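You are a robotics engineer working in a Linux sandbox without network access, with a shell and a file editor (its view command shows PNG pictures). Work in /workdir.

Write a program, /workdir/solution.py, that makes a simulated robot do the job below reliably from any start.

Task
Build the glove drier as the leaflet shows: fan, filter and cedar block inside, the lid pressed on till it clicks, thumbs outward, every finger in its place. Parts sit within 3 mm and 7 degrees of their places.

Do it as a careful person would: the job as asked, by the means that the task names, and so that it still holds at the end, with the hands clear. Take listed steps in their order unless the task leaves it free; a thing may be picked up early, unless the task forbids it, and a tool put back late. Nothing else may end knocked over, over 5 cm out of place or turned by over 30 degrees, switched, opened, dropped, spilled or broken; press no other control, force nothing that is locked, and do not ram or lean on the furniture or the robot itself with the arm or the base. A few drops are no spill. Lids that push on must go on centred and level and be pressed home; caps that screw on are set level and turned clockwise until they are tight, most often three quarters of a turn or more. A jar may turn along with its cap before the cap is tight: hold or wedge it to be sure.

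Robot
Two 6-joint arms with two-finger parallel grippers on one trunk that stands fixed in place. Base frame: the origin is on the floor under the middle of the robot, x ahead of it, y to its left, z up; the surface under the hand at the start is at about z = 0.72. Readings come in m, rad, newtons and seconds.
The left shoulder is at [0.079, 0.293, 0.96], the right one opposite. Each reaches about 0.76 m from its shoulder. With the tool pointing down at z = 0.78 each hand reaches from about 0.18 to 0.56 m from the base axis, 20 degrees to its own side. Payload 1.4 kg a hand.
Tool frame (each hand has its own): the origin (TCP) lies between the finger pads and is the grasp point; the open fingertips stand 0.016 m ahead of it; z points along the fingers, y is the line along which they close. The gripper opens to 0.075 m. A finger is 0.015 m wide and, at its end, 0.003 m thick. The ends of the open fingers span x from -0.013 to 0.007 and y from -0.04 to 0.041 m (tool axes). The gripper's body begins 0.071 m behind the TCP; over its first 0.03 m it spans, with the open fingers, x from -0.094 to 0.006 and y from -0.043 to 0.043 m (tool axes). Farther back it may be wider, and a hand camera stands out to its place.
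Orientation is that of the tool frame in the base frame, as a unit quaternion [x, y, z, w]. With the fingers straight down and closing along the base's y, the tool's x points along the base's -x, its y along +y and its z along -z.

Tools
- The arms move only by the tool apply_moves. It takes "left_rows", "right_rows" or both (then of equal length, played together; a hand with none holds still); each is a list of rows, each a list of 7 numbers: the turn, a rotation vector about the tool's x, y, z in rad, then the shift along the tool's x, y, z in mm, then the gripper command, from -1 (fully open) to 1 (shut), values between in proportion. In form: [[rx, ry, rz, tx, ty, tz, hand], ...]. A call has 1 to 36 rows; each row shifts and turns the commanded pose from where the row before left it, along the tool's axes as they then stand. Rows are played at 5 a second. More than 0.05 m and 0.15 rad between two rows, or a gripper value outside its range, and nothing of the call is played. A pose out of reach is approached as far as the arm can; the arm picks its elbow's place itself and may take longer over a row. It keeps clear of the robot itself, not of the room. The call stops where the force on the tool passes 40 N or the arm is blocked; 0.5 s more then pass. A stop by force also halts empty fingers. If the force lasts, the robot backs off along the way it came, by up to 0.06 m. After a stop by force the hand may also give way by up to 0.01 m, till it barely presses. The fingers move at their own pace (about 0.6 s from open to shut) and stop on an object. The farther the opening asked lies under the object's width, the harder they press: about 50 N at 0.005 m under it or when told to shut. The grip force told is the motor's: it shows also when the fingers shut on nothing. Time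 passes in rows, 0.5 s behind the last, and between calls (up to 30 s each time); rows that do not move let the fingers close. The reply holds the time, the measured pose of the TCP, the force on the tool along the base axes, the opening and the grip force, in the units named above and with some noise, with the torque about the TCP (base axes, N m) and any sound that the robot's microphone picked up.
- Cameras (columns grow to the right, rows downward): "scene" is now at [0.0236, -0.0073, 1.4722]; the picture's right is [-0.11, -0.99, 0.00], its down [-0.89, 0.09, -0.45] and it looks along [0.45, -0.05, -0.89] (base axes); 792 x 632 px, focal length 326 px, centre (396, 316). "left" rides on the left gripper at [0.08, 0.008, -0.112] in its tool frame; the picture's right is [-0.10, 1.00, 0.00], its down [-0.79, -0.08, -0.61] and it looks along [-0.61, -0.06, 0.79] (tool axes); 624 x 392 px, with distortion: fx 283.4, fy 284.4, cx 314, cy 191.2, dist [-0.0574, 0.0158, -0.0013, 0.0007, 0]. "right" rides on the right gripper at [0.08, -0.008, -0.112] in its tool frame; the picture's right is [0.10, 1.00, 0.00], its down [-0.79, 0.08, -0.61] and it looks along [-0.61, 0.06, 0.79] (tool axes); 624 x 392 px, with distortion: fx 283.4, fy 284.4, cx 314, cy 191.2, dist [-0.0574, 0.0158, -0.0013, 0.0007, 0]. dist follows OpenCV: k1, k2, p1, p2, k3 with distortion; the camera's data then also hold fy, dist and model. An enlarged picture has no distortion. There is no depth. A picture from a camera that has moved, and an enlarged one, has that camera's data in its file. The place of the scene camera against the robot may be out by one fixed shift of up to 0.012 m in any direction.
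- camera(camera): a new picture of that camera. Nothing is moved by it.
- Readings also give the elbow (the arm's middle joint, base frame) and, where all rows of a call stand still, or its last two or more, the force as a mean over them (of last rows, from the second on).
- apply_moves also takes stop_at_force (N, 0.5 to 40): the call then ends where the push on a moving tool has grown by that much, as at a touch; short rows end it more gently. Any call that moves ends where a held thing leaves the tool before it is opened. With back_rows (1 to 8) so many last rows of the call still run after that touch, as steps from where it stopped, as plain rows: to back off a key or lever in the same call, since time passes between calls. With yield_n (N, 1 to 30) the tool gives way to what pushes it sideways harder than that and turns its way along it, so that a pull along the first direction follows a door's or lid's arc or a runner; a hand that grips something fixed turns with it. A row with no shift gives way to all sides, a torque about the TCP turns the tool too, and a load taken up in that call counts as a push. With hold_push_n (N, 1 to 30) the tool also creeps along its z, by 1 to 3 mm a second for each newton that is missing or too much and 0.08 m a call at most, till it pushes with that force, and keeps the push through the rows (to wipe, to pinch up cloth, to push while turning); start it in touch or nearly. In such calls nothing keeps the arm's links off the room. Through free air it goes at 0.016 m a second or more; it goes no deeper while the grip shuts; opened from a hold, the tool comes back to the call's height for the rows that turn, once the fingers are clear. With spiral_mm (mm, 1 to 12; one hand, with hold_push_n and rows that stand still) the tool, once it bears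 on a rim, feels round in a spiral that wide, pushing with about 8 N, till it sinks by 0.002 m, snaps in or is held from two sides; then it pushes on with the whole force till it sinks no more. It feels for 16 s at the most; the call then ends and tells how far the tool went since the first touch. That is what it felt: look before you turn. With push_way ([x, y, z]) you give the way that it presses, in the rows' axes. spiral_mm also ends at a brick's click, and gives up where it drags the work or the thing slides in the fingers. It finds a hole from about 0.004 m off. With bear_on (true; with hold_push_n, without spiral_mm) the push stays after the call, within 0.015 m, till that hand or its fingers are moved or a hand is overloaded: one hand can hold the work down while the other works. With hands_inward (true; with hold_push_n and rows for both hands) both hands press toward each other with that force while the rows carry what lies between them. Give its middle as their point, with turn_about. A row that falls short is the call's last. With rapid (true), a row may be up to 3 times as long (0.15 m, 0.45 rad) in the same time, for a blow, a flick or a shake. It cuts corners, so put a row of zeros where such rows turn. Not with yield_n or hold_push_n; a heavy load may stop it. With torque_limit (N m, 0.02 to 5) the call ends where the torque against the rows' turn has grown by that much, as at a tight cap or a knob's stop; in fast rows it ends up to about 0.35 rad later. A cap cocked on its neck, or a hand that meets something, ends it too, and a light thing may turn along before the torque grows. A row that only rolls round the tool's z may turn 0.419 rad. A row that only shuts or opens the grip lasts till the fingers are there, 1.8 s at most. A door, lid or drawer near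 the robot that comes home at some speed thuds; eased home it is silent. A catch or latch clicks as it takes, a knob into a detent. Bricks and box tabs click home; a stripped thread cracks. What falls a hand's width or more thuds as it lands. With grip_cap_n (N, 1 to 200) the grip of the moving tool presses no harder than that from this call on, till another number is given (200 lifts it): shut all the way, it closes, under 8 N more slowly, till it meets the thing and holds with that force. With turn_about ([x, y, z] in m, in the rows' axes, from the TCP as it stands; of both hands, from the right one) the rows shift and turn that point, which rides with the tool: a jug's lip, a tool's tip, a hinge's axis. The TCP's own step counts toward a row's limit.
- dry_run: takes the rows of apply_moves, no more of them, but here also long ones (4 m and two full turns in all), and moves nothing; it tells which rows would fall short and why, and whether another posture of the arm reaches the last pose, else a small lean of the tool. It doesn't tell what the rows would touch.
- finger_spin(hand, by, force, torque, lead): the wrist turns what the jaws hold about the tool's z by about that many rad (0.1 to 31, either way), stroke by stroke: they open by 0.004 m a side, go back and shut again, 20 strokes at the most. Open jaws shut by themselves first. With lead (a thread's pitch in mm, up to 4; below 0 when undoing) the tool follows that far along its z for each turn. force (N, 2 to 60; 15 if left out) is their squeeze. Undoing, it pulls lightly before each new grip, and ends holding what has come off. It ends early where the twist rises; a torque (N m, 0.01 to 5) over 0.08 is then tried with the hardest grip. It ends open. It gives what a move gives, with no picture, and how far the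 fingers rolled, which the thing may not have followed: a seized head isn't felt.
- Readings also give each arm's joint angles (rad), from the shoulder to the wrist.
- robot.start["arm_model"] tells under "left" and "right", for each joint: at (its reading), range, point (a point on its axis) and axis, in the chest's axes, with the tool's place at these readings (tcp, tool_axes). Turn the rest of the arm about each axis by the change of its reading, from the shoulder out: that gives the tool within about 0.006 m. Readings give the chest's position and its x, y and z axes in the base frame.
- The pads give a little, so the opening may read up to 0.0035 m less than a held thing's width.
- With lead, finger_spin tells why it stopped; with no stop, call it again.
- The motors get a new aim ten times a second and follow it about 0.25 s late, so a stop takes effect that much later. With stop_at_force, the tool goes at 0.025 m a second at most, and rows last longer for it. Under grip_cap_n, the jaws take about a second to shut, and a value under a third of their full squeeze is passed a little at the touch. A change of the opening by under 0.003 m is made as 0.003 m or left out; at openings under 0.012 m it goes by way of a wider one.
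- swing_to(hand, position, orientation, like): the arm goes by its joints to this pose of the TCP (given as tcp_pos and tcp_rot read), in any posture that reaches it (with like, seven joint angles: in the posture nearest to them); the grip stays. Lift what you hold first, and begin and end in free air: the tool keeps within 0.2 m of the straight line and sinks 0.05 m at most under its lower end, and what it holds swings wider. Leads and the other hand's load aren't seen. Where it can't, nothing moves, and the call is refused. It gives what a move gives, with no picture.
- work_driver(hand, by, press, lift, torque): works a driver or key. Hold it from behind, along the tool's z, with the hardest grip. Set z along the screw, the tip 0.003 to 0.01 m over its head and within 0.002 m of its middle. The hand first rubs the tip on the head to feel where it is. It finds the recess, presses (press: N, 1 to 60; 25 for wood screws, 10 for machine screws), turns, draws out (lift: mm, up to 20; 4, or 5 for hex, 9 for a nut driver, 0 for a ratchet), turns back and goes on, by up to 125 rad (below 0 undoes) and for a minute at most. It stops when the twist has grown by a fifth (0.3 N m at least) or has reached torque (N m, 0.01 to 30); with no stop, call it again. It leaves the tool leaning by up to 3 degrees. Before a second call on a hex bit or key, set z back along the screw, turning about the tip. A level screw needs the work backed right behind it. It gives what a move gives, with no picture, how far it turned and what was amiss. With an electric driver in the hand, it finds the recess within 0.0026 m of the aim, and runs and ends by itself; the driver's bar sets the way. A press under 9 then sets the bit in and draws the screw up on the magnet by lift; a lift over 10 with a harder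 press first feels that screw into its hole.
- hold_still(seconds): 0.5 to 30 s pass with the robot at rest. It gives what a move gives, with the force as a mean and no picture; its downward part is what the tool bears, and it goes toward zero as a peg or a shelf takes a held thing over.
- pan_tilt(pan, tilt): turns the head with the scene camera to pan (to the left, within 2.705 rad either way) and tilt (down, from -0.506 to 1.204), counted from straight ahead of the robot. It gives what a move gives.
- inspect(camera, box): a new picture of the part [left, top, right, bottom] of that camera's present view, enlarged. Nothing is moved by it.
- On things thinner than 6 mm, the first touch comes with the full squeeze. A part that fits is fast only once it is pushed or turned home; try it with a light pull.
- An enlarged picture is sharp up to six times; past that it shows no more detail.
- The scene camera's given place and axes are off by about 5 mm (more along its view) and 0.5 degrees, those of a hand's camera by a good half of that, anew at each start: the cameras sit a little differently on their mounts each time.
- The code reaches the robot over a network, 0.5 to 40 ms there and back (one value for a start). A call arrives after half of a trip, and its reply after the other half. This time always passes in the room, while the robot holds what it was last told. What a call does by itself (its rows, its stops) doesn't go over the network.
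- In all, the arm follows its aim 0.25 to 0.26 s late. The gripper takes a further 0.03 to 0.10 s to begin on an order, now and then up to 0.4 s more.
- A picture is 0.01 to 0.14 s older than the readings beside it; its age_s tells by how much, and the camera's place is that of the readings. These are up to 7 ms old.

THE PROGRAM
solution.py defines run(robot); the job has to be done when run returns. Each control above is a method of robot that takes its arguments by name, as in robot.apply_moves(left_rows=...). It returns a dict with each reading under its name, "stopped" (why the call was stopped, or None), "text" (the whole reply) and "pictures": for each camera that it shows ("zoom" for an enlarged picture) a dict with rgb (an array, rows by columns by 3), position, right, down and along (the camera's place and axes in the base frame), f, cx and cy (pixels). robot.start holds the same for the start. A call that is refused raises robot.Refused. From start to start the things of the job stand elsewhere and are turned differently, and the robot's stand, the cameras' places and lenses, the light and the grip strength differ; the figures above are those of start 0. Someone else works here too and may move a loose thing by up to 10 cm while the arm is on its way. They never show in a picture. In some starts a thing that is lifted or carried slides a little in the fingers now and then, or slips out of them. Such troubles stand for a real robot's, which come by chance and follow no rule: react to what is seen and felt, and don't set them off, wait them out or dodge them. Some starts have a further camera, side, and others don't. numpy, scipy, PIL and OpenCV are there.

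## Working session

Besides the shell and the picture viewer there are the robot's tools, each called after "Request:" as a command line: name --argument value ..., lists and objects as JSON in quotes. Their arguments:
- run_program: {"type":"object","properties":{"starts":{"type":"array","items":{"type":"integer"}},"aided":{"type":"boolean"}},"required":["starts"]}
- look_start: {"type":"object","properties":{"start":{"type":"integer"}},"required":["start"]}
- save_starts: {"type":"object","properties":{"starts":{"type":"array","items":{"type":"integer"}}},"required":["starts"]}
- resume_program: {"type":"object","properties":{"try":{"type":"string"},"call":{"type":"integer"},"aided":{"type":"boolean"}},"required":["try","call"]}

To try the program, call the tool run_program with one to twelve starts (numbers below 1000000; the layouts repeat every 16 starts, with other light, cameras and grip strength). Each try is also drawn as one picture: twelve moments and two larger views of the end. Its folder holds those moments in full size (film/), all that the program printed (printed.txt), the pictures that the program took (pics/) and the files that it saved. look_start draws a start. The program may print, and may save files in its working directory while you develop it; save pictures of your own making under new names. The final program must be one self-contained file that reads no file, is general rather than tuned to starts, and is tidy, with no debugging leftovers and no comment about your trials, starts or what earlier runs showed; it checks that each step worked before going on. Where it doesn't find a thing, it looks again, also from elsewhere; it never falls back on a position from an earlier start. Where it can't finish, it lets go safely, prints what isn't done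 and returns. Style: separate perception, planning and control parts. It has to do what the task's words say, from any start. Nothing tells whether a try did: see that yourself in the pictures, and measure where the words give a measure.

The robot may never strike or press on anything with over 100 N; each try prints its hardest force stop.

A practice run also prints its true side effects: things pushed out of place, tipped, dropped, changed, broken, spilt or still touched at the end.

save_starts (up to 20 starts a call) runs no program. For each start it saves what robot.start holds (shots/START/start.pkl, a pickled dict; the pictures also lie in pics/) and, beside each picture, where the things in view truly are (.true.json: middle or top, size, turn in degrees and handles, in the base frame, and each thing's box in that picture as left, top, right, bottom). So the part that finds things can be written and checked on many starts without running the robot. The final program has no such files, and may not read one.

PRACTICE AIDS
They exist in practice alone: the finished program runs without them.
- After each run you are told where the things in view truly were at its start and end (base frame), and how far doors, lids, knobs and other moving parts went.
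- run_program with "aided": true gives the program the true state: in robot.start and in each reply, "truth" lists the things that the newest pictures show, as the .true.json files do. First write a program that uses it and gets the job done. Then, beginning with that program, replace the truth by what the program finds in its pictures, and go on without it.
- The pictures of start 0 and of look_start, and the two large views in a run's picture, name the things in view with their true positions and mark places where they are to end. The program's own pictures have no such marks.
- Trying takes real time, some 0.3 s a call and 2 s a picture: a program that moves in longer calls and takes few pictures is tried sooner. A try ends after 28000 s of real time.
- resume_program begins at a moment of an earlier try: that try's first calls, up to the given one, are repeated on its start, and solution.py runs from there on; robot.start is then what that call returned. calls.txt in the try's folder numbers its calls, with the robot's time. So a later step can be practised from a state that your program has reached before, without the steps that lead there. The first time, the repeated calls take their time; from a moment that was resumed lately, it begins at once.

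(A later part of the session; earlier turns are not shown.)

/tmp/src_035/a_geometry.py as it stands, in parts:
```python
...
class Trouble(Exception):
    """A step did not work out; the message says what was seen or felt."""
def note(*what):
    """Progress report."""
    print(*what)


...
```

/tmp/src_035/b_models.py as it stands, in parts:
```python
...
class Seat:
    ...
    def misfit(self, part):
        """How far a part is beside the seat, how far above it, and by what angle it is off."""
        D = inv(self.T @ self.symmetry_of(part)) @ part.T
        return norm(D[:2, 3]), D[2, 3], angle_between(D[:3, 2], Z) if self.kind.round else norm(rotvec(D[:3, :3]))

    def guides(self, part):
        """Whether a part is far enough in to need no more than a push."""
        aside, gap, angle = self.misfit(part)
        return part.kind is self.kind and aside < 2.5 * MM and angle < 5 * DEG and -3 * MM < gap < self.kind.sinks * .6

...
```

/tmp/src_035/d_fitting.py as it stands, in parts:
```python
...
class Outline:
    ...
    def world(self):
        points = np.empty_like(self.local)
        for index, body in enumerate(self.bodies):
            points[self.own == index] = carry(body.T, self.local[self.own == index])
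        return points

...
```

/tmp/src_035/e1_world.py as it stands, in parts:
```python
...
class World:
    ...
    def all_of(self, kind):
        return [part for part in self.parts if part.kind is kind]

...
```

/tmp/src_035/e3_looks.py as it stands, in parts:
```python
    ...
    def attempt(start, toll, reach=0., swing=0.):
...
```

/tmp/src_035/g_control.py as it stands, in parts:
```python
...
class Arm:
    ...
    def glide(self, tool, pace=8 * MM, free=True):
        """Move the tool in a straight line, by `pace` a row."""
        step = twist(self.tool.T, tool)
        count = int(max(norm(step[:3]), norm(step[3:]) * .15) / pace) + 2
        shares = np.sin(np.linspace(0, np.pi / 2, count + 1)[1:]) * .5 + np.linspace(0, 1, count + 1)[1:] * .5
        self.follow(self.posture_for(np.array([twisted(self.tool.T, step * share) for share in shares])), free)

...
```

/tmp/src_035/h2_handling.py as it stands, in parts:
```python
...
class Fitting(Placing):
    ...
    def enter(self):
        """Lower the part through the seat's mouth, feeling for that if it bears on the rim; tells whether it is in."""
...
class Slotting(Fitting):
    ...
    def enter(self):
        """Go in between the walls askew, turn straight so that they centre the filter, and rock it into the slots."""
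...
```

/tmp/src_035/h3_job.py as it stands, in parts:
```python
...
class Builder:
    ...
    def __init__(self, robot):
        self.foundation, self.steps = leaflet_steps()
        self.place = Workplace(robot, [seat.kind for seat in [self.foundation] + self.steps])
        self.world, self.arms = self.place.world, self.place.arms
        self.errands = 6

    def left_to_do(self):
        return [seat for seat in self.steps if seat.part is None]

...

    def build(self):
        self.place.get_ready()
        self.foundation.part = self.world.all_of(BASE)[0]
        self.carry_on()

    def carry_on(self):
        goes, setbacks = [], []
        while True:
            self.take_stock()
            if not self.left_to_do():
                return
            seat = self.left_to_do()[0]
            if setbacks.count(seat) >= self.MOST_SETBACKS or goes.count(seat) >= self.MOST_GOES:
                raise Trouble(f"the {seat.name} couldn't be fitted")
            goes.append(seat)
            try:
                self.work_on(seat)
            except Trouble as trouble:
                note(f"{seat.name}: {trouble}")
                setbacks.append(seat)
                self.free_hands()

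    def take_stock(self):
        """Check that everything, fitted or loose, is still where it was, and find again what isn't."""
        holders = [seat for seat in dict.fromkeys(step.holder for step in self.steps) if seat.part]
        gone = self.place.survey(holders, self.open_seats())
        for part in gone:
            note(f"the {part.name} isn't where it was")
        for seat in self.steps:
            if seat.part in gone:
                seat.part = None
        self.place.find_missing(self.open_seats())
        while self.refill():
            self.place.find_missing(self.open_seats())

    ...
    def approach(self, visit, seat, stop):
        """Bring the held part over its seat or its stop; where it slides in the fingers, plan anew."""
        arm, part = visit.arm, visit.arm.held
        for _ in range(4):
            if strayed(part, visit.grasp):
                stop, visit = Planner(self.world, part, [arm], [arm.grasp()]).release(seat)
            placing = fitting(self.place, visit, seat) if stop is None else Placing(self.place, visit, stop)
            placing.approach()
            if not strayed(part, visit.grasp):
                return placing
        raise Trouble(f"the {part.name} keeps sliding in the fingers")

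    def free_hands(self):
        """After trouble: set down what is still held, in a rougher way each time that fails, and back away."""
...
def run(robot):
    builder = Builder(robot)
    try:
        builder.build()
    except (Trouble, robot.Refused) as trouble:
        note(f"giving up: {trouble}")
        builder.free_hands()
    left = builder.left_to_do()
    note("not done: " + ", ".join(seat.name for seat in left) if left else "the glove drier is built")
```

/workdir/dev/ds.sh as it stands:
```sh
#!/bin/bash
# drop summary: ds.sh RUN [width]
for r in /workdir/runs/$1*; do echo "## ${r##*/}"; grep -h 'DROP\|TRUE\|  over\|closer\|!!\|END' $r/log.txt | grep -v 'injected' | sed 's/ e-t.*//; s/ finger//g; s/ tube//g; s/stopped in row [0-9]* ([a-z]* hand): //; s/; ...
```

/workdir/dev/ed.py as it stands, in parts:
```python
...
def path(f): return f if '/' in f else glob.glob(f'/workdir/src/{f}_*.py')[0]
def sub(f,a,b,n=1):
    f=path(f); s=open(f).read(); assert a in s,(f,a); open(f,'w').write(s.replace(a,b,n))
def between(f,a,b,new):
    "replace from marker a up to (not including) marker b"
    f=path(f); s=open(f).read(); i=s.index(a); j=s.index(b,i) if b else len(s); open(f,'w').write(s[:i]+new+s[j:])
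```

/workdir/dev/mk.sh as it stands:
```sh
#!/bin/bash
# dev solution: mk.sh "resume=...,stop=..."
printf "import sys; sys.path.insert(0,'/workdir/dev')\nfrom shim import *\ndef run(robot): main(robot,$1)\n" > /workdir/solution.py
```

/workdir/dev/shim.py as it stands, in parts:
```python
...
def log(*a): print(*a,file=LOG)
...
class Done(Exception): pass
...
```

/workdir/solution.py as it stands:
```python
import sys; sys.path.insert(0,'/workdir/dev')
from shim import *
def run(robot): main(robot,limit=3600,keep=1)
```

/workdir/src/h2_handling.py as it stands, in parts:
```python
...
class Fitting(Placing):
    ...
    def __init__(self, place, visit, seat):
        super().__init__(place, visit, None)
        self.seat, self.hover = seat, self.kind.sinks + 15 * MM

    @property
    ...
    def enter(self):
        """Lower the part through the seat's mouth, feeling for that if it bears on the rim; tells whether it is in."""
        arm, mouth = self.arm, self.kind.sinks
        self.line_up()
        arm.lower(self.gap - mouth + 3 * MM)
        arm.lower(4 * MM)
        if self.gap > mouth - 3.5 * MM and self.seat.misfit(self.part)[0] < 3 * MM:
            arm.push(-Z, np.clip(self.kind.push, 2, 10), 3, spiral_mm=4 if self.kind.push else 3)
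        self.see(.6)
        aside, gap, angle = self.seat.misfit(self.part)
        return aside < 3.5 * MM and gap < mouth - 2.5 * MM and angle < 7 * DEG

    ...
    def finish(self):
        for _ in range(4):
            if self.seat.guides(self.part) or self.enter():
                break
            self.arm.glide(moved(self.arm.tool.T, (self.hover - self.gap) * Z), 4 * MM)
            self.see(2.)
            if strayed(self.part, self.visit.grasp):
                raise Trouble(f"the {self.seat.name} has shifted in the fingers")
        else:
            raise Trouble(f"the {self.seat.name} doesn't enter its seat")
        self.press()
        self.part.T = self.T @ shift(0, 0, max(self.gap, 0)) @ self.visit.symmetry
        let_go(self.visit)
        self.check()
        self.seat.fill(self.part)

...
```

```bash
cd /workdir; grep -n "Builder\|'build'\|get_ready\|def main" dev/shim.py | cut -c1-200; sed -n '/^def main/,$p' dev/shim.py | cut -c1-220; cat dev/build.sh
```

```text
47:@wrap(Builder,'choose')
67:@wrap(Builder,'take_stock')
76:@wrap(Builder,'free_hands')
122:def main(robot,resume=None,stop=99,troubles=99,then=None,limit=2400,keep=0,drops=0,first=0):
def main(robot,resume=None,stop=99,troubles=99,then=None,limit=2400,keep=0,drops=0,first=0):
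    if drops: import inject; inject.arm(drops,first,robot)
    LIMIT[0]=limit; KEEP[0]=keep
    rb=RB[0]=B.Rec(robot); rb.first=robot.start; rb.offset=0; STOP[0]=stop; TROUBLES[0]=troubles; t=time.time()
    try:
        if resume:
            b=restore(rb,'/workdir/runs/'+resume); os.makedirs('ov',exist_ok=True)
            then(b) if then else b.carry_on()
        else: dv.run(rb)
    except Done: pass
    except Exception: log(traceback.format_exc()); print(traceback.format_exc()[-500:])
    log(f'END t={clock():.0f} real {time.time()-t:.0f} cpu {time.process_time():.0f}',{k:(n,round(x)) for k,(n,x) in B.TIMES.items()}); rb.save()
JL=[None]
def jlog(*a):
    if LOG is not sys.stdout:
        JL[0]=JL[0] or open('joints.txt','a',buffering=1); print(*a,file=JL[0])
def ri(v,k=1000): return ' '.join(f'{x*k:4.0f}' for x in v)
@wrap(Arm,'nudge')
def _(old,s,step):
    q=s.q; old(s,step); jlog(f'{clock():.0f} step',ri(step),'|lead',ri(s.aim-q-s.bias),'|went',ri(s.q-q))
@wrap(Arm,'settle')
def _(old,s,tool,point,*a,**k):
    m=lambda:ri(carry(s.tool.T,point)-carry(tool,point))+f' {norm(twist(tool,s.tool.T)[3:])/DEG:.1f}'
    m0=m(); n=len(RB[0].log); r=old(s,tool,point,*a,**k); jlog(f'{clock():.0f} SETTLE {s.name[0]} {int(r)} n {len(RB[0].log)-n} q2 {s.q[2]:.2f} from',m0,'to',m(),'fr',ri(s.friction(s.q)),'bias',ri(s.bias)); return r
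@wrap(Arm,'bear')
def _(old,s,*a):
    old(s,*a); log('   bear',state(),s.reply[s.name+'_wrist_force'],s.reply[s.name+'_moment'],s.reply.get('heard') or '')
#!/bin/bash
# single-file build -> $1 (default /workdir/solution.py)
cd /workdir; python3 - "${1:-/workdir/solution.py}" <<'P'
import glob,sys
s='\n\n'.join(open(f).read().rstrip('\n')+'\n' for f in sorted(glob.glob('src/*.py')))
open(sys.argv[1],'w').write(s); compile(s,'solution','exec')
P
```

```bash
cd /workdir; sed -n 40,92p dev/shim.py | cut -c1-240; cat src/c_kinematics.py | sed -n 1,148p | grep -n "def \|^class \|^[A-Z_]* =" ; grep -n "def \|^class \|^[A-Z_]* =" src/d_fitting.py
```

```text
    return r
@wrap(Placing,'approach')
def _(old,s): CUR[0]=s; return old(s)
@wrap(Arm,'push')
def _(old,s,way,force,rows,**k):
    before=state(); n=len(RB[0].log); r=old(s,way,force,rows,**k); rep=RB[0].log[n][2]
    log('  ','spiral' if k else 'push',force,before,'->',state(),rep[s.name+'_wrist_force'],s.heard,(rep['stopped'] or '')[:50] if k and 'sank' not in (rep['stopped'] or '') else ''); return r
@wrap(Builder,'choose')
def _(old,s,seat):
    t=time.process_time(); part,leg=old(s,seat); g=leg[0].grasp.T
    log(f'== {seat.name} t={clock():.0f} {part.name}@{r1(part.middle)} {leg[0].arm.name} z{r1(g[:3,2],1)} y{r1(g[:3,1],1)}','PINCH' if leg[2] is None else '' if leg[1] is None else 'STOP'+r1(leg[1][:3,3])+r1(leg[1][2,:3],1),f'cpu {time.proc
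@wrap(Fitting,'check')
def _(old,s):
    T=s.seat.T
    try: old(s)
    finally: log('   seated',r1(np.array(s.seat.misfit(s.part))*[1,1,1e-3/DEG]))
@wrap(Workplace,'_look_closer')
def _(old,s,spot,seats,instead):
    if clock()>LIMIT[0]: raise Done()
    known=list(s.world.parts); r=old(s,spot,seats,instead); new=[p for p in s.world.parts if p not in known]
    log('  closer',r1(spot),*[p.name for p in instead],'->',*[f'{p.name}{"?"*int(p.doubtful)} {p.merit:.2f} {r1(p.middle)} tilt {np.arccos(p.T[2,2])/DEG:.0f} {vs_truth(p)}' for p in new])
    show(draw(r.view,s.world.parts,s.world.bodies(),most=160),f'ov/{N[0]:03d}c.jpg'); return r
@wrap(Survey,'confirms')
def _(old,s,part,earlier):
    r=old(s,part,earlier); ra,se=s.rate(part)
    if not r or (ra<.5 and se>.3): log('  confirms',part.name,r,round(ra,2),round(se,2))
    return r
@wrap(Builder,'take_stock')
def _(old,s):
    CUR[0]=None; k=len(s.steps)-len(s.left_to_do())
    if k!=getattr(s,'ck',-1): s.ck=k; checkpoint(s,RB[0],k)
    if k>=STOP[0] or clock()>LIMIT[0]: raise Done()
    try: old(s)
    finally:
        o=s.place.overview; px=o.view.project(carry(s.world.mat.T,box((-.3,.26),.62,(0,0)))); lo=np.maximum(px.min(0),0).astype(int); hi=px.max(0).astype(int)
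        show(draw(o.view,s.world.parts,s.world.bodies(),gamma=1,most=100)[lo[1]:hi[1],lo[0]:hi[0]],f'ov/{N[0]:03d}s.jpg')
@wrap(Builder,'free_hands')
def _(old,s):
    TROUBLES[0]-=1
    if TROUBLES[0]<0: raise Done()
    old(s)
LIMIT=[9e9]; STOP=[99]; TROUBLES=[99]
class Done(Exception): pass
@wrap(Workplace,'_find')
def _(old,s,survey,seats,**k):
    if KEEP[0] and s.missing(): os.makedirs('ov',exist_ok=True); dump((survey,s.missing(),seats,k,RB[0].last.get('truth')),RB[0],f'ov/{N[0]:03d}{"c" if survey.witness else "s"}.pkl')
    known=list(s.world.parts); miss=s.missing(); old(s,survey,seats,**k)
    if miss and not survey.witness:
        b=s.world.all_of(BASE)[0]; tru=RB[0].last.get('truth') or []; tb=[t for t in tru if TK.get(t['name']) is BASE]; off=(b.middle-tb[0]['centre'])*[1,1,0] if tb else 0
        for t in tru:
            if TK.get(t['name']) in miss and not any(p.kind is TK[t['name']] and norm(p.middle-t['centre']-off)<.012 for p in known): log('  TRUE',t['name'],r1(t['centre']+off),'rel',r1(t['centre']+off-b.T[:3,3]),'tilt',t.get('tilt',0))
        log('  over',*[f'{p.name} {p.merit:.2f} {r1(p.middle)} tilt {np.arccos(p.T[2,2])/DEG:.0f}' for p in s.world.parts if p not in known])
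KEEP=[0]
5:SIDES = {"left": 1, "right": -1}
6:JOINT_RANGE = np.array([[-2.58, 2.58], [-1.53, 2.05], [.035, 3.05], [-1.535, 1.535], [.035, 3.1], [-2.059, 2.059]])
8:DOWNWARD = np.diag([-1., 1, -1])
9:JOINT_AXES = np.array([Z, Y, Y, Y, -X, Z])
10:LINKS = [shift(.06, 0, .96), pose(None, (.02, 0, 0)), pose(rot(-Y * np.pi / 2), (0, 0, UPPER_ARM)),
13:LINK_MASSES = [(1, (0, 0, .13), 1.2), (2, (.12, 0, .05), .9), (3, (0, 0, -.04), .45), (4, (0, 0, -.02), .4),
17:def turns(axis, angles):
25:def link_frames(q, side):
34:def tool_pose(q, side):
38:def joint_angles(T, side):
55:def joint_room(q):
61:def jacobian(q, side):
68:def gravity_torques(q, side):
79:class Calibration:
91:    def __init__(self, side, q):
96:    def _mount(self):
99:    def _tool(self):
102:    def _bend(self, q):
105:    def frames(self, q):
111:    def pose(self, q):
114:    def readings(self, T):
119:    def advance(self, q):
128:    def _slope(self):
136:    def covariance(self):
141:    def learn(self, T, covariance):
5:class View:
13:    def __init__(self, image, f, centre, frame):
19:    def mount(picture):
25:    def of(cls, picture, frame):
28:    def project(self, points):
32:    def rays(self, pixels):
36:    def at_height(self, pixels, z):
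40:    def shows(self, pixels, margin=3):
43:    def box_round(self, points, margin, most_zoom):
51:    def shrunk(self, k):
58:    def cropped(self, points, margin):
64:    def paint(self, mask, shape, T, value=1):
76:    def colours(self, pixels, blur=.8):
84:def cut_at_depth(points, depth):
91:def shaded(colours, normals):
97:def surest_change(inner, behind):
111:def cast_rays(origin, ways, scene, own=None, own_solid=None):
127:class Outline:
130:    def __init__(self, view, bodies, scene, most=260):
152:    def _thinned(indices, most):
155:    def _edges_of(self, index, body, origin, most):
178:    def __len__(self):
181:    def world(self):
187:    def response(self, pixels, span, blur):
196:    def match(self, spread):
213:    def agreement(self, within=1.5):
223:    def support(self):
233:    def scores(self, pixels, blur):
241:def support(sights):
246:class Prior:
253:    def __init__(self, frame, place, angle, axes=None, pivot=None):
262:    def from_covariance(cls, frame, covariance):
268:    def offset(self):
271:    def step(self, x):
275:def edge_jacobian(outline, world, priors):
292:def normal_equations(outline, rows, weight):
300:def fit(sights, priors, spreads=(6, 3.5, 2, 1.3), most=260):
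333:def search(sights, prior, trials, blur=2.):
356:def grid(*ranges):
```

```bash
cd /workdir; python - <<'E'
import sys; sys.path.insert(0,'dev')
from ed import *
sub('h3','''        self.errands = 6
''','''        self.errands, self.setbacks = 6, []
        self.mishaps = (Trouble, robot.Refused, ValueError, LookupError, cv2.error)   # an odd picture may upset a computation
''')
between('h3','    def build(self):','    def take_stock(self):','''    def attempt(self, task, action, *arguments):
        """Tells whether an action went well. If not, the hands are freed; too many setbacks at one task end the job."""
        if self.setbacks.count(task) >= self.MOST_SETBACKS:
            raise Trouble(f"too many setbacks ({task})")
        try:
            action(*arguments)
        except self.mishaps as trouble:
            note(f"{task}: {trouble}")
            self.setbacks.append(task)
            self.free_hands()
            return False
        return True

    def build(self):
        while self.foundation.part is None:
            if self.attempt("getting ready", self.place.get_ready):
                self.foundation.part = self.world.all_of(BASE)[0]
        self.carry_on()

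    def carry_on(self):
        """Take stock and work on the leaflet's next open step, till none is left."""
        goes = []
        while True:
            if not self.attempt("taking stock", self.take_stock):
                continue
            if not self.left_to_do():
                return
            seat = self.left_to_do()[0]
            goes.append(seat)
            if goes.count(seat) > self.MOST_GOES:
                raise Trouble(f"the {seat.name} couldn't be fitted")
            self.attempt(seat.name, self.work_on, seat)

''')
sub('h3','''                except Trouble as trouble:
                    note(f"freeing''','''                except self.mishaps as trouble:
                    note(f"freeing''')
sub('h3','''    except (Trouble, robot.Refused) as trouble:
        note(f"giving''','''    except builder.mishaps as trouble:
        note(f"giving''')
sub('h2','''        self.seat, self.hover = seat, self.kind.sinks + 15 * MM
''','''        self.seat, self.hover, self.misses = seat, self.kind.sinks + 15 * MM, 0
''')
sub('h2','''        """Lower the part through the seat's mouth, feeling for that if it bears on the rim; tells whether it is in."""
''','''        """Lower the part through the seat's mouth, feeling for that if it bears on the rim; tells whether it is in.

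        Feeling about on the very top of a peg may tip the palm, so a finger that stands there is first aimed anew.
        """
''')
sub('h2','''        if self.gap > mouth - 3.5 * MM and self.seat.misfit(self.part)[0] < 3 * MM:
''','''        may_feel = self.kind.push or self.misses or self.gap < mouth - .4 * MM
        if may_feel and self.gap > mouth - 3.5 * MM and self.seat.misfit(self.part)[0] < 3 * MM:
''')
sub('h2','''        for _ in range(4):
            if self.seat.guides(self.part) or self.enter():
                break
            self.arm.glide(''','''        while not (self.seat.guides(self.part) or self.enter()):
            self.misses += 1
            self.arm.glide(''')
sub('h2','''                raise Trouble(f"the {self.seat.name} has shifted in the fingers")
        else:
            raise Trouble(f"the {self.seat.name} doesn't enter its seat")
''','''                raise Trouble(f"the {self.seat.name} has shifted in the fingers")
            if self.misses == 4:
                raise Trouble(f"the {self.seat.name} doesn't enter its seat")
''')
s=open('dev/shim.py').read()
s=s.replace("class Done(Exception): pass","class Done(BaseException): pass").replace("    TROUBLES[0]-=1\n","    TROUBLES[0]-=1\n    if sys.exc_info()[0] not in (None,Trouble): log('Error',traceback.format_exc())\n")
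open('dev/shim.py','w').write(s)
E
grep -n "def checkpoint" -A14 dev/shim.py | cut -c1-200; sed -n '/    def build/,/def take_stock/p' src/h3_job.py | tail -5; grep -n "def dump" -A12 dev/shim.py | cut -c1-200
```

```text
94:def checkpoint(b,rb,tag):
95-    dump((b,rb.first,rb.offset+len(rb.log)-1),rb,f'ck_{tag}.pkl')
96-    print(tag,rb.offset+len(rb.log)-1,file=open('ck.txt','a'))
97-def dump(x,rb,name,light=False):
98-    class P(pickle.Pickler):
99-        def persistent_id(s,o):
100-            if o is rb: return 'robot'
101-            if isinstance(o,View): o._blurred={}
102-            if isinstance(o,Survey): o._maps={}
103-            if light and (isinstance(o,np.ndarray) and o.dtype==np.uint8 and o.ndim==3 or isinstance(o,(Survey,Workplace))): return 'robot'
104-            if light and isinstance(o,Shape): o._skins={} if o.reach>.3 else o._skins
105-            if isinstance(o,(Kind,Shape)):
106-                for k,v in vars(dv).items():
107-                    if v is o: return 'g:'+k
108-                    if isinstance(v,Kind) and v.shape is o: return 's:'+k
            if goes.count(seat) > self.MOST_GOES:
                raise Trouble(f"the {seat.name} couldn't be fitted")
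            self.attempt(seat.name, self.work_on, seat)

    def take_stock(self):
97:def dump(x,rb,name,light=False):
98-    class P(pickle.Pickler):
99-        def persistent_id(s,o):
100-            if o is rb: return 'robot'
101-            if isinstance(o,View): o._blurred={}
102-            if isinstance(o,Survey): o._maps={}
103-            if light and (isinstance(o,np.ndarray) and o.dtype==np.uint8 and o.ndim==3 or isinstance(o,(Survey,Workplace))): return 'robot'
104-            if light and isinstance(o,Shape): o._skins={} if o.reach>.3 else o._skins
105-            if isinstance(o,(Kind,Shape)):
106-                for k,v in vars(dv).items():
107-                    if v is o: return 'g:'+k
108-                    if isinstance(v,Kind) and v.shape is o: return 's:'+k
109-    with open(name,'wb') as f: P(f).dump(x)
```

```bash
cd /workdir; python - <<'E'
s=open('dev/shim.py').read()
s=s.replace("            if o is rb: return 'robot'\n","            if o is rb: return 'robot'\n            if isinstance(o,type) and o.__name__=='Refused': return 'g:Trouble'\n",1)
open('dev/shim.py','w').write(s)
E
du -sh runs pics shots 2>/dev/null; du -sh runs/036_start92/* pics/036_start92 | sort -h | tail -5; ls -la runs/036_start92 | head -8; ls -la pics | tail -2
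```

```text
51G	runs
4.0K	pics
68M	shots
27M	runs/036_start92/ck_9.pkl
32M	runs/036_start92/ck_0.pkl
151M	runs/036_start92/lk
209M	runs/036_start92/ov
291M	runs/036_start92/pics
total 529468
drwxr-xr-x  6 agent agent     4096 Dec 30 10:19 .
drwxr-xr-x 92 agent agent     4096 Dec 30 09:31 ..
-rw-r--r--  1 agent agent    26914 Jan  1  1970 calls.txt
-rw-r--r--  1 agent agent      127 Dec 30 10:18 ck.txt
-rw-r--r--  1 agent agent 32991108 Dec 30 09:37 ck_0.pkl
-rw-r--r--  1 agent agent 27953387 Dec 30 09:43 ck_1.pkl
-rw-r--r--  1 agent agent 27957251 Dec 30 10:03 ck_10.pkl
drwxr-xr-x  2 agent agent 4096 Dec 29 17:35 .
drwxr-xr-x 10 agent agent 4096 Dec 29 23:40 ..du: cannot access 'pics/036_start92': No such file or directory
```

```bash
cd /workdir; find runs/03[0-6]_* -maxdepth 1 -name 'ck_*.pkl' ! -name 'ck_0.pkl' -delete; rm -rf runs/02[0-9]_*/pics runs/03[0-46]_*/pics; df -h /workdir | tail -1; dev/build.sh /tmp/chk.py; python -c "
import sys; sys.path.insert(0,'dev'); import shim"; dev/mk.sh "limit=3600,keep=1,drops=.14"
```

```text
/dev/vda        252G   30G   52G  37% /
```

Request:
run_program --starts '[100,101,102,103,104,105,106,107]' --aided true

```text
start 100: the program ran to its end; ended at 1787 s after 1979 calls; force stops 0; side effects: none; picture: runs/037_start100/film.png
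truly, at the start (base frame, m): glove drier base middle [0.42, -0.05, 0.752], turned -90.0 degrees; fan wheel middle [0.202, 0.211, 0.741], turned -95.0 degrees; air filter middle [0.252, -0.44, 0.744], turned -166.0 degrees; cedar block middle [0.198, -0.239, 0.741], turned -7.0 degrees; wrist tube middle [0.294, 0.302, 0.758], turned -102.0 degrees; drier palm middle [0.289, 0.186, 0.768], turned 74.0 degrees; little finger tube middle [0.5, -0.051, 0.754], turned 37.0 degrees; medium finger tube middle [0.252, 0.398, 0.752], turned 153.0 degrees; long finger tube middle [0.475, 0.145, 0.766], turned -90.0 degrees; medium finger tube middle [0.483, 0.257, 0.761], turned -96.0 degrees; thumb tube middle [0.344, 0.306, 0.753], turned 105.0 degrees; wrist tube middle [0.358, -0.231, 0.758], turned 57.0 degrees; drier palm middle [0.397, -0.555, 0.734], turned 174.0 degrees; little finger tube middle [0.252, -0.266, 0.754], turned -175.0 degrees; medium finger tube middle [0.526, -0.299, 0.761], turned 28.0 degrees; long finger tube middle [0.475, -0.445, 0.766], turned -90.0 degrees
truly, at the end (base frame, m): glove drier base middle [0.42, -0.05, 0.752], turned -90.0 degrees; fan wheel middle [0.202, 0.211, 0.741], turned -95.0 degrees; cedar block middle [0.42, 0.038, 0.749], turned 90.0 degrees; wrist tube middle [0.421, 0.022, 0.809], turned 90.0 degrees; drier palm middle [0.421, 0.035, 0.859], turned 90.0 degrees; little finger tube middle [0.421, -0.014, 0.907], turned -7.0 degrees; medium finger tube middle [0.421, 0.01, 0.914], turned -132.0 degrees; long finger tube middle [0.421, 0.034, 0.92], turned -104.0 degrees; medium finger tube middle [0.421, 0.058, 0.914], turned -53.0 degrees; thumb tube middle [0.421, 0.085, 0.882], turned -91.0 degrees; wrist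 tube middle [0.42, -0.122, 0.809], turned 90.0 degrees; drier palm middle [0.42, -0.136, 0.859], turned -91.0 degrees; little finger tube middle [0.421, -0.087, 0.907], turned 109.0 degrees; medium finger tube middle [0.421, -0.11, 0.914], turned -169.0 degrees; long finger tube middle [0.42, -0.134, 0.92], turned 15.0 degrees; medium finger tube middle [0.42, -0.158, 0.914], turned 92.0 degrees

start 101: the program ran to its end; ended at 1745 s after 1918 calls; force stops 0; side effects: none; picture: runs/037_start101/film.png
truly, at the start (base frame, m): glove drier base middle [0.42, 0.05, 0.752], turned -90.0 degrees; fan wheel middle [0.23, 0.422, 0.741], turned -32.0 degrees; air filter middle [0.258, -0.137, 0.744], turned -123.0 degrees; cedar block middle [0.182, -0.262, 0.738], turned -82.0 degrees; wrist tube middle [0.291, 0.315, 0.758], turned -79.0 degrees; drier palm middle [0.36, 0.391, 0.769], turned -82.0 degrees; little finger tube middle [0.521, 0.218, 0.754], turned -113.0 degrees; medium finger tube middle [0.294, 0.417, 0.761], turned -165.0 degrees; long finger tube middle [0.475, 0.245, 0.766], turned -90.0 degrees; medium finger tube middle [0.555, 0.259, 0.752], turned -90.0 degrees; thumb tube middle [0.514, 0.444, 0.753], turned -15.0 degrees; wrist tube middle [0.317, -0.206, 0.758], turned -168.0 degrees; drier palm middle [0.375, -0.364, 0.768], turned -97.0 degrees; little finger tube middle [0.455, -0.398, 0.745], turned 168.0 degrees; medium finger tube middle [0.517, 0.097, 0.761], turned 52.0 degrees; long finger tube middle [0.475, -0.345, 0.766], turned -90.0 degrees
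truly, at the end (base frame, m): glove drier base middle [0.42, 0.05, 0.752], turned -90.0 degrees; cedar block middle [0.401, 0.272, 0.741], turned -90.0 degrees; wrist tube middle [0.42, 0.122, 0.809], turned -91.0 degrees; drier palm middle [0.421, 0.135, 0.859], turned 88.0 degrees; little finger tube middle [0.419, 0.086, 0.907], turned -142.0 degrees; medium finger tube middle [0.42, 0.109, 0.914], turned -123.0 degrees; long finger tube middle [0.421, 0.133, 0.92], turned -92.0 degrees; medium finger tube middle [0.422, 0.157, 0.914], turned -107.0 degrees; thumb tube middle [0.423, 0.185, 0.882], turned -47.0 degrees; wrist tube middle [0.421, -0.022, 0.809], turned -90.0 degrees; drier palm middle [0.421, -0.036, 0.859], turned -89.0 degrees; little finger tube middle [0.421, 0.014, 0.907], turned -59.0 degrees; medium finger tube middle [0.421, -0.011, 0.914], turned 66.0 degrees; long finger tube middle [0.421, -0.034, 0.92], turned 91.0 degrees; medium finger tube middle [0.421, -0.058, 0.914], turned 135.0 degrees; thumb tube middle [0.422, -0.086, 0.882], turned -87.0 degrees

start 102: the program ran to its end; ended at 1180 s after 1076 calls; force stops 0; side effects: none; picture: runs/037_start102/film.png
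truly, at the start (base frame, m): glove drier base middle [0.47, 0.0, 0.752], turned -90.0 degrees; fan wheel middle [0.427, 0.251, 0.741], turned 8.0 degrees; air filter middle [0.364, -0.265, 0.744], turned -165.0 degrees; cedar block middle [0.435, -0.21, 0.741], turned -66.0 degrees; wrist tube middle [0.285, 0.429, 0.758], turned 44.0 degrees; drier palm middle [0.576, 0.416, 0.768], turned -120.0 degrees; little finger tube middle [0.568, 0.086, 0.754], turned 113.0 degrees; medium finger tube middle [0.388, 0.417, 0.761], turned 174.0 degrees; long finger tube middle [0.525, 0.195, 0.766], turned -90.0 degrees; medium finger tube middle [0.493, 0.225, 0.761], turned 163.0 degrees; thumb tube middle [0.362, 0.223, 0.753], turned 31.0 degrees; wrist tube middle [0.287, -0.218, 0.758], turned -109.0 degrees; drier palm middle [0.288, -0.432, 0.768], turned 149.0 degrees; little finger tube middle [0.307, -0.163, 0.754], turned 179.0 degrees; medium finger tube middle [0.485, -0.258, 0.761], turned -128.0 degrees; long finger tube middle [0.525, -0.395, 0.766], turned -90.0 degrees
truly, at the end (base frame, m): glove drier base middle [0.47, 0.0, 0.752], turned -90.0 degrees; fan wheel middle [0.47, 0.0, 0.753], turned -97.0 degrees; cedar block middle [0.471, 0.089, 0.749], turned 90.0 degrees; wrist tube middle [0.47, 0.072, 0.809], turned 89.0 degrees; drier palm middle [0.471, 0.085, 0.859], turned 88.0 degrees; little finger tube middle [0.469, 0.036, 0.907], turned 123.0 degrees; medium finger tube middle [0.47, 0.06, 0.914], turned -173.0 degrees; long finger tube middle [0.471, 0.084, 0.92], turned -153.0 degrees; medium finger tube middle [0.47, -0.107, 0.914], turned -79.0 degrees; thumb tube middle [0.473, 0.135, 0.882], turned 118.0 degrees; wrist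 tube middle [0.47, -0.072, 0.809], turned 90.0 degrees; drier palm middle [0.47, -0.085, 0.859], turned -90.0 degrees; little finger tube middle [0.47, -0.035, 0.907], turned 29.0 degrees; medium finger tube middle [0.47, -0.059, 0.914], turned -113.0 degrees; long finger tube middle [0.469, -0.083, 0.92], turned 0.0 degrees; medium finger tube middle [0.472, 0.108, 0.914], turned -121.0 degrees

start 103: the program ran to its end; ended at 2240 s after 2107 calls; force stops 0; side effects: none; picture: runs/037_start103/film.png
truly, at the start (base frame, m): glove drier base middle [0.47, 0.0, 0.752], turned -90.0 degrees; fan wheel middle [0.267, 0.395, 0.741], turned -172.0 degrees; air filter middle [0.309, -0.416, 0.744], turned -112.0 degrees; cedar block middle [0.439, -0.2, 0.741], turned -168.0 degrees; wrist tube middle [0.388, 0.275, 0.758], turned 151.0 degrees; drier palm middle [0.451, 0.407, 0.768], turned -87.0 degrees; little finger tube middle [0.588, 0.03, 0.745], turned 150.0 degrees; medium finger tube middle [0.388, 0.473, 0.728], turned -176.0 degrees; long finger tube middle [0.525, 0.195, 0.766], turned -90.0 degrees; medium finger tube middle [0.466, 0.234, 0.761], turned -76.0 degrees; thumb tube middle [0.212, 0.291, 0.729], turned 86.0 degrees; wrist tube middle [0.255, -0.352, 0.758], turned 69.0 degrees; drier palm middle [0.423, -0.437, 0.768], turned -88.0 degrees; little finger tube middle [0.353, -0.339, 0.754], turned -169.0 degrees; medium finger tube middle [0.611, -0.008, 0.737], turned -82.0 degrees; long finger tube middle [0.525, -0.395, 0.766], turned -90.0 degrees
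truly, at the end (base frame, m): glove drier base middle [0.471, 0.0, 0.752], turned -90.0 degrees; fan wheel middle [0.471, 0.0, 0.753], turned 43.0 degrees; wrist tube middle [0.47, 0.072, 0.809], turned 89.0 degrees; drier palm middle [0.47, 0.085, 0.859], turned 89.0 degrees; little finger tube middle [0.471, -0.036, 0.907], turned 121.0 degrees; medium finger tube middle [0.47, -0.108, 0.914], turned -152.0 degrees; long finger tube middle [0.471, -0.084, 0.92], turned -48.0 degrees; medium finger tube middle [0.47, 0.059, 0.914], turned -78.0 degrees; thumb tube middle [0.47, -0.136, 0.882], turned -177.0 degrees; wrist tube middle [0.471, -0.072, 0.809], turned -90.0 degrees; drier palm middle [0.471, -0.086, 0.859], turned -91.0 degrees; little finger tube middle [0.47, 0.035, 0.907], turned -47.0 degrees; medium finger tube middle [0.471, -0.06, 0.914], turned -43.0 degrees; long finger tube middle [0.47, 0.083, 0.92], turned 59.0 degrees; medium finger tube middle [0.47, 0.108, 0.914], turned -151.0 degrees; thumb tube middle [0.47, 0.135, 0.882], turned -5.0 degrees

start 104: the program ran to its end; ended at 2712 s after 2168 calls; force stops 0; side effects: gd finger l1 on the floor; picture: runs/037_start104/film.png
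truly, at the start (base frame, m): glove drier base middle [0.426, -0.034, 0.752], turned -89.0 degrees; fan wheel middle [0.248, 0.216, 0.741], turned -115.0 degrees; air filter middle [0.334, -0.24, 0.744], turned 180.0 degrees; cedar block middle [0.237, -0.44, 0.741], turned -27.0 degrees; wrist tube middle [0.393, 0.394, 0.758], turned 121.0 degrees; drier palm middle [0.329, 0.336, 0.768], turned -89.0 degrees; little finger tube middle [0.47, 0.198, 0.754], turned 76.0 degrees; medium finger tube middle [0.257, 0.316, 0.761], turned -98.0 degrees; long finger tube middle [0.478, 0.162, 0.766], turned -89.0 degrees; medium finger tube middle [0.523, 0.236, 0.761], turned -158.0 degrees; thumb tube middle [0.383, 0.17, 0.753], turned 149.0 degrees; wrist tube middle [0.244, -0.286, 0.758], turned -156.0 degrees; drier palm middle [0.386, -0.264, 0.768], turned -105.0 degrees; little finger tube middle [0.343, -0.445, 0.754], turned -106.0 degrees; medium finger tube middle [0.629, -0.357, 0.752], turned -118.0 degrees; long finger tube middle [0.488, -0.428, 0.766], turned -89.0 degrees
truly, at the end (base frame, m): glove drier base middle [0.427, -0.034, 0.752], turned -89.0 degrees; fan wheel middle [0.427, -0.034, 0.753], turned 140.0 degrees; wrist tube middle [0.426, 0.038, 0.809], turned 91.0 degrees; drier palm middle [0.428, -0.119, 0.859], turned -92.0 degrees; little finger tube middle [0.426, 0.002, 0.907], turned 59.0 degrees; medium finger tube middle [-0.521, 0.504, 0.008], turned 156.0 degrees; long finger tube middle [0.425, 0.049, 0.92], turned -123.0 degrees; medium finger tube middle [0.425, 0.026, 0.914], turned -172.0 degrees; thumb tube middle [0.425, 0.101, 0.882], turned -167.0 degrees; wrist tube middle [0.428, -0.106, 0.809], turned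 -90.0 degrees; drier palm middle [0.425, 0.051, 0.859], turned 91.0 degrees; little finger tube middle [0.429, -0.07, 0.907], turned -76.0 degrees; medium finger tube middle [0.428, -0.094, 0.914], turned -34.0 degrees; long finger tube middle [0.428, -0.118, 0.92], turned 44.0 degrees; medium finger tube middle [0.425, 0.074, 0.914], turned -82.0 degrees; thumb tube middle [0.426, -0.169, 0.882], turned 62.0 degrees

start 105: the program ran to its end; ended at 2512 s after 2468 calls; force stops 0; side effects: none; picture: runs/037_start105/film.png
truly, at the start (base frame, m): glove drier base middle [0.42, -0.05, 0.752], turned -90.0 degrees; fan wheel middle [0.22, 0.23, 0.741], turned -4.0 degrees; air filter middle [0.23, -0.277, 0.744], turned -67.0 degrees; cedar block middle [0.425, -0.399, 0.741], turned 55.0 degrees; wrist tube middle [0.386, 0.137, 0.758], turned -147.0 degrees; drier palm middle [0.377, 0.375, 0.768], turned 110.0 degrees; little finger tube middle [0.556, 0.249, 0.727], turned 88.0 degrees; medium finger tube middle [0.508, 0.312, 0.761], turned 137.0 degrees; long finger tube middle [0.475, 0.145, 0.766], turned -90.0 degrees; medium finger tube middle [0.523, 0.123, 0.761], turned -20.0 degrees; thumb tube middle [0.232, 0.332, 0.753], turned -62.0 degrees; wrist tube middle [0.322, -0.298, 0.758], turned 83.0 degrees; drier palm middle [0.389, -0.218, 0.768], turned 0.0 degrees; little finger tube middle [0.277, -0.219, 0.754], turned -66.0 degrees; medium finger tube middle [0.546, -0.06, 0.752], turned 52.0 degrees; long finger tube middle [0.475, -0.445, 0.766], turned -90.0 degrees
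truly, at the end (base frame, m): glove drier base middle [0.42, -0.05, 0.752], turned -90.0 degrees; fan wheel middle [0.42, -0.049, 0.753], turned 132.0 degrees; wrist tube middle [0.421, 0.022, 0.809], turned 89.0 degrees; drier palm middle [0.421, 0.036, 0.859], turned 87.0 degrees; little finger tube middle [0.42, -0.085, 0.907], turned -14.0 degrees; medium finger tube middle [0.419, -0.157, 0.914], turned 34.0 degrees; long finger tube middle [0.422, 0.034, 0.92], turned 101.0 degrees; medium finger tube middle [0.42, 0.01, 0.914], turned -39.0 degrees; thumb tube middle [0.424, 0.086, 0.882], turned -63.0 degrees; wrist tube middle [0.42, -0.121, 0.809], turned 90.0 degrees; drier palm middle [0.419, -0.135, 0.859], turned -91.0 degrees; little finger tube middle [0.419, -0.014, 0.907], turned -83.0 degrees; medium finger tube middle [0.423, 0.058, 0.914], turned 33.0 degrees; long finger tube middle [0.42, -0.133, 0.92], turned 47.0 degrees; medium finger tube middle [0.42, -0.109, 0.914], turned -81.0 degrees; thumb tube middle [0.419, -0.185, 0.882], turned 53.0 degrees

start 106: the program ran to its end; ended at 1391 s after 1408 calls; force stops 0; side effects: none; picture: runs/037_start106/film.png
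truly, at the start (base frame, m): glove drier base middle [0.42, -0.05, 0.752], turned -90.0 degrees; fan wheel middle [0.313, 0.237, 0.741], turned 85.0 degrees; air filter middle [0.201, -0.356, 0.744], turned -9.0 degrees; cedar block middle [0.366, -0.496, 0.74], turned 136.0 degrees; wrist tube middle [0.195, 0.28, 0.758], turned -19.0 degrees; drier palm middle [0.505, 0.447, 0.734], turned 9.0 degrees; little finger tube middle [0.555, 0.238, 0.727], turned 90.0 degrees; medium finger tube middle [0.317, 0.141, 0.761], turned 98.0 degrees; long finger tube middle [0.475, 0.145, 0.766], turned -90.0 degrees; medium finger tube middle [0.51, 0.131, 0.761], turned -83.0 degrees; thumb tube middle [0.51, 0.346, 0.753], turned 108.0 degrees; wrist tube middle [0.299, -0.229, 0.758], turned -61.0 degrees; drier palm middle [0.33, -0.353, 0.768], turned -90.0 degrees; little finger tube middle [0.252, -0.397, 0.754], turned 173.0 degrees; medium finger tube middle [0.504, -0.124, 0.761], turned -122.0 degrees; long finger tube middle [0.475, -0.445, 0.766], turned -90.0 degrees
truly, at the end (base frame, m): glove drier base middle [0.421, -0.051, 0.752], turned -90.0 degrees; fan wheel middle [0.421, -0.051, 0.753], turned 162.0 degrees; wrist tube middle [0.421, -0.122, 0.809], turned -91.0 degrees; drier palm middle [0.42, -0.135, 0.859], turned -90.0 degrees; little finger tube middle [0.555, 0.238, 0.727], turned 90.0 degrees; medium finger tube middle [0.421, 0.009, 0.914], turned 157.0 degrees; long finger tube middle [0.457, 0.098, 0.737], turned -93.0 degrees; medium finger tube middle [0.422, 0.057, 0.914], turned -70.0 degrees; thumb tube middle [0.423, 0.084, 0.882], turned 77.0 degrees; wrist tube middle [0.421, 0.021, 0.809], turned 89.0 degrees; drier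 palm middle [0.421, 0.034, 0.859], turned 88.0 degrees; little finger tube middle [0.419, -0.015, 0.907], turned -39.0 degrees; medium finger tube middle [0.504, -0.124, 0.761], turned -122.0 degrees; long finger tube middle [0.422, 0.033, 0.92], turned 87.0 degrees; medium finger tube middle [0.558, -0.009, 0.752], turned 125.0 degrees; thumb tube middle [0.42, -0.186, 0.882], turned 180.0 degrees
=time.process_time(); part,leg=old(s,seat); g=leg[0].grasp.T
                                    ~~~^^^^^^^^
  File "/workdir/src/h3_job.py", line 82, in choose
    errand = errand or self.clear_drier(seat.kind)
                       ~~~~~~~~~~~~~~~~^^^^^^^^^^^
  File "/workdir/src/h3_job.py", line 125, in clear_drier
    leg = self.aside(part, [base])
  File "/workdir/src/h3_job.py", line 100, in aside
    seat = next(seat for seat in self.left_to_do() if seat.kind is part.kind)
StopIteration

start 107: the program ran to its end; ended at 2880 s after 1944 calls; force stops 0; side effects: gd finger l4 on the floor; picture: runs/037_start107/film.png
truly, at the start (base frame, m): glove drier base middle [0.47, 0.0, 0.752], turned -90.0 degrees; fan wheel middle [0.592, 0.406, 0.738], turned 166.0 degrees; air filter middle [0.27, -0.335, 0.744], turned -19.0 degrees; cedar block middle [0.286, -0.447, 0.739], turned -81.0 degrees; wrist tube middle [0.521, 0.401, 0.758], turned -100.0 degrees; drier palm middle [0.413, 0.219, 0.768], turned 146.0 degrees; little finger tube middle [0.607, 0.226, 0.728], turned -93.0 degrees; medium finger tube middle [0.408, 0.311, 0.761], turned -79.0 degrees; long finger tube middle [0.525, 0.195, 0.766], turned -90.0 degrees; medium finger tube middle [0.6, 0.161, 0.752], turned -122.0 degrees; thumb tube middle [0.457, 0.332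, 0.753], turned 59.0 degrees; wrist tube middle [0.375, -0.285, 0.758], turned 69.0 degrees; drier palm middle [0.457, -0.356, 0.768], turned -79.0 degrees; little finger tube middle [0.354, -0.339, 0.754], turned 53.0 degrees; medium finger tube middle [0.565, -0.044, 0.761], turned 148.0 degrees; long finger tube middle [0.525, -0.395, 0.766], turned -90.0 degrees
truly, at the end (base frame, m): glove drier base middle [0.471, 0.0, 0.752], turned -90.0 degrees; fan wheel middle [0.471, 0.0, 0.753], turned 134.0 degrees; wrist tube middle [0.471, 0.072, 0.809], turned -90.0 degrees; drier palm middle [0.47, -0.086, 0.859], turned -91.0 degrees; little finger tube middle [0.472, -0.036, 0.907], turned -115.0 degrees; medium finger tube middle [0.471, -0.06, 0.914], turned 140.0 degrees; long finger tube middle [0.471, 0.084, 0.92], turned -135.0 degrees; medium finger tube middle [0.47, -0.108, 0.914], turned 81.0 degrees; thumb tube middle [-0.049, 0.502, 0.009], turned 98.0 degrees; wrist tube middle [0.471, -0.072, 0.809], turned 89.0 degrees; drier palm middle [0.471, 0.085, 0.859], turned 90.0 degrees; little finger tube middle [0.471, 0.036, 0.907], turned 31.0 degrees; medium finger tube middle [0.471, 0.059, 0.914], turned 133.0 degrees; long finger tube middle [0.47, -0.084, 0.92], turned 57.0 degrees; medium finger tube middle [0.471, 0.107, 0.914], turned -2.0 degrees; thumb tube middle [0.47, 0.135, 0.882], turned 18.0 degrees
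```

```bash
cd /workdir; for s in 100 101 106; do dev/ds.sh 037_start$s 130 | grep -v "^  closer.*-> [a-z ]* 0\.[6-9].*tilt 0$" | head -60; done
```

```text
## 037_start100
  closer [396 -553 735] palm -> palm 0.64 [397 -555 735] tilt 87
!! t=249 cedar block: the cedar block has shifted in thes
  DROP filter rel [-0 -164 96]
  TRUE air filter [418 -212 744] rel [-1 -163 14] tilt 0
  over filter 0.80 [408 -208 767] tilt 30
!! t=445 fan: the right arm was stopped: out of reach
  DROP palm rel [18 381 56]
!! t=565 fan: the left arm was stopped: out of reach
!! t=632 fan: the left arm was stopped: the held thing left the tool
  TRUE drier palm [324 182 768] rel [-95 232 38] tilt 0
  over palm 0.72 [323 182 768] tilt 0
!! t=665 fan: the left arm was stopped: out of reach
!! SKIP fan too many setbacks (fan)
  DROP lid rel [-110 6 91]
  over lid 0.76 [303 -39 744] tilt 0
  closer [303 -39 744] lid -> lid 0.87 [302 -39 744] tilt 0 
!! t=922 right palm: the right arm was stopped: the held thing left the tool
  TRUE drier palm [396 -551 734] rel [-24 -502 5] tilt 90
  over palm 0.62 [396 -552 734] tilt 90
  closer [396 -552 734] palm -> palm? 0.64 [396 -551 734] tilt 90
  closer [396 -551 734] palm -> palm 0.65 [396 -551 735] tilt 88
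  DROP palm rel [-1 -91 160]
  DROP palm rel [-124 -169 169]
  TRUE drier palm [270 -157 743] rel [-150 -108 14] tilt 90
  over palm 0.61 [269 -157 743] tilt 90
  closer [269 -157 743] palm -> palm 0.70 [269 -157 743] tilt 90
!! t=1787 the glove drier is built
END t=1787 real 2946 cpu 531 {'apply_moves': (593, 1410), 'pan_tilt': (1, 1), 'cameras': (1, 1), 'inspects': (388, 257), 'swing_to
## 037_start101
  closer [184 -259 741] cedar block -> cedar block 0.90 [182 -260 737] tilt 23
  DROP wrist rel [-69 -233 109]
  TRUE wrist [351 -182 758] rel [-69 -233 29] tilt 0
  over wrist 0.95 [351 -182 758] tilt 0
  closer [351 -182 758] wrist -> wrist 0.79 [350 -182 756] tilt 1
!! t=152 cedar block: no hand can get at the cedar block
!! t=244 cedar block: the left arm was stopped: the arm was blocked
!! t=249 freeing the left hand: the left arm was stopped: the arm was blocked
  TRUE cedar block [397 287 741] rel [-23 237 12] tilt 0
  over cedar block 0.87 [397 286 741] tilt 0
  DROP cedar block rel [-1 92 71]
  TRUE cedar block [418 147 755] rel [-1 97 26] tilt 13
  over cedar block 0.55 [420 144 753] tilt 6
  closer [420 144 753] cedar block -> cedar block? 0.62 [420 145 758] tilt 42
  closer [420 145 758] cedar block -> cedar block 0.74 [419 146 753] tilt 13
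  DROP cedar block rel [-1 93 43]
!! SKIP cedar block too many setbacks (cedar block)
  DROP filter rel [6 -297 161]
  TRUE air filter [425 -248 744] rel [5 -299 15] tilt 0
  over filter 0.92 [424 -248 744] tilt 0
  DROP filter rel [0 -81 77]
  TRUE air filter [420 9 741] rel [-0 -41 12] tilt 90
  over filter 0.80 [421 8 755] tilt 92
  closer [421 8 755] filter -> filter 0.89 [420 9 741] tilt 90
  DROP filter rel [-107 -286 154]
  TRUE air filter [312 -236 779] rel [-108 -287 50] tilt 90
  over filter 0.77 [311 -236 779] tilt 90
  closer [311 -236 779] filter -> filter 0.86 [311 -235 779] tilt 90
!! t=796 fan: the fan isn't seen where it was
!! t=810 fan: no clear way for the left arm
!! t=1745 the glove drier is built
END t=1745 real 2914 cpu 435 {'apply_moves': (622, 1589), 'pan_tilt': (1, 1), 'cameras': (1, 1), 'inspects': (389, 231), 'swing_to
## 037_start106
  closer [364 -495 739] cedar block -> cedar block 0.72 [365 -495 739] tilt 16
  closer [555 -372 729] thumb -> thumb 0.65 [555 -372 730] tilt 89 
  closer [555 237 727] little -> little 0.71 [555 236 727] tilt 90
  closer [505 446 734] palm -> palm 0.76 [505 447 734] tilt 90
!! t=150 the long isn't where it was
  TRUE long [474 -445 766] rel [55 -395 37] tilt 0
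  over long 0.89 [474 -445 766] tilt 0
!! t=517 left wrist: the wrist isn't seen where it was
!! t=524 the wrist isn't where it was
  TRUE wrist [336 306 744] rel [-83 357 15] tilt 90
  over wrist 0.79 [335 306 744] tilt 90
  closer [335 306 744] wrist -> wrist 0.70 [335 306 744] tilt 90
  DROP wrist rel [-1 71 108]
  DROP long rel [-5 190 249]
  TRUE long [457 97 737] rel [36 149 9] tilt 90
  over long 0.68 [456 96 739] tilt 86
  closer [456 96 739] long -> long 0.63 [456 98 735] tilt 90
  DROP thumb rel [-50 -260 136]
  over thumb 0.40 [382 -276 738] tilt 90
  closer [382 -276 738] thumb -> thumb? 0.45 [381 -277 738] tilt 90 
  closer [381 -277 738] thumb ->
  closer [369 -260 739] ->
  closer [369 -350 739] ->
  closer [459 -200 739] ->
  closer [519 39 739] ->
  closer [189 -560 730] ->
  closer [189 -440 739] ->
  closer [189 459 730] ->
  closer [369 -260 739] -> thumb? 0.41 [381 -276 738] tilt 90 
  closer [420 -187 880] thumb -> thumb 0.64 [420 -186 880] tilt 0 
END t=1391 real 2331 cpu 345 {'apply_moves': (459, 1286), 'pan_tilt': (1, 1), 'cameras': (1, 1), 'inspects': (279, 158), 'swing_to
```

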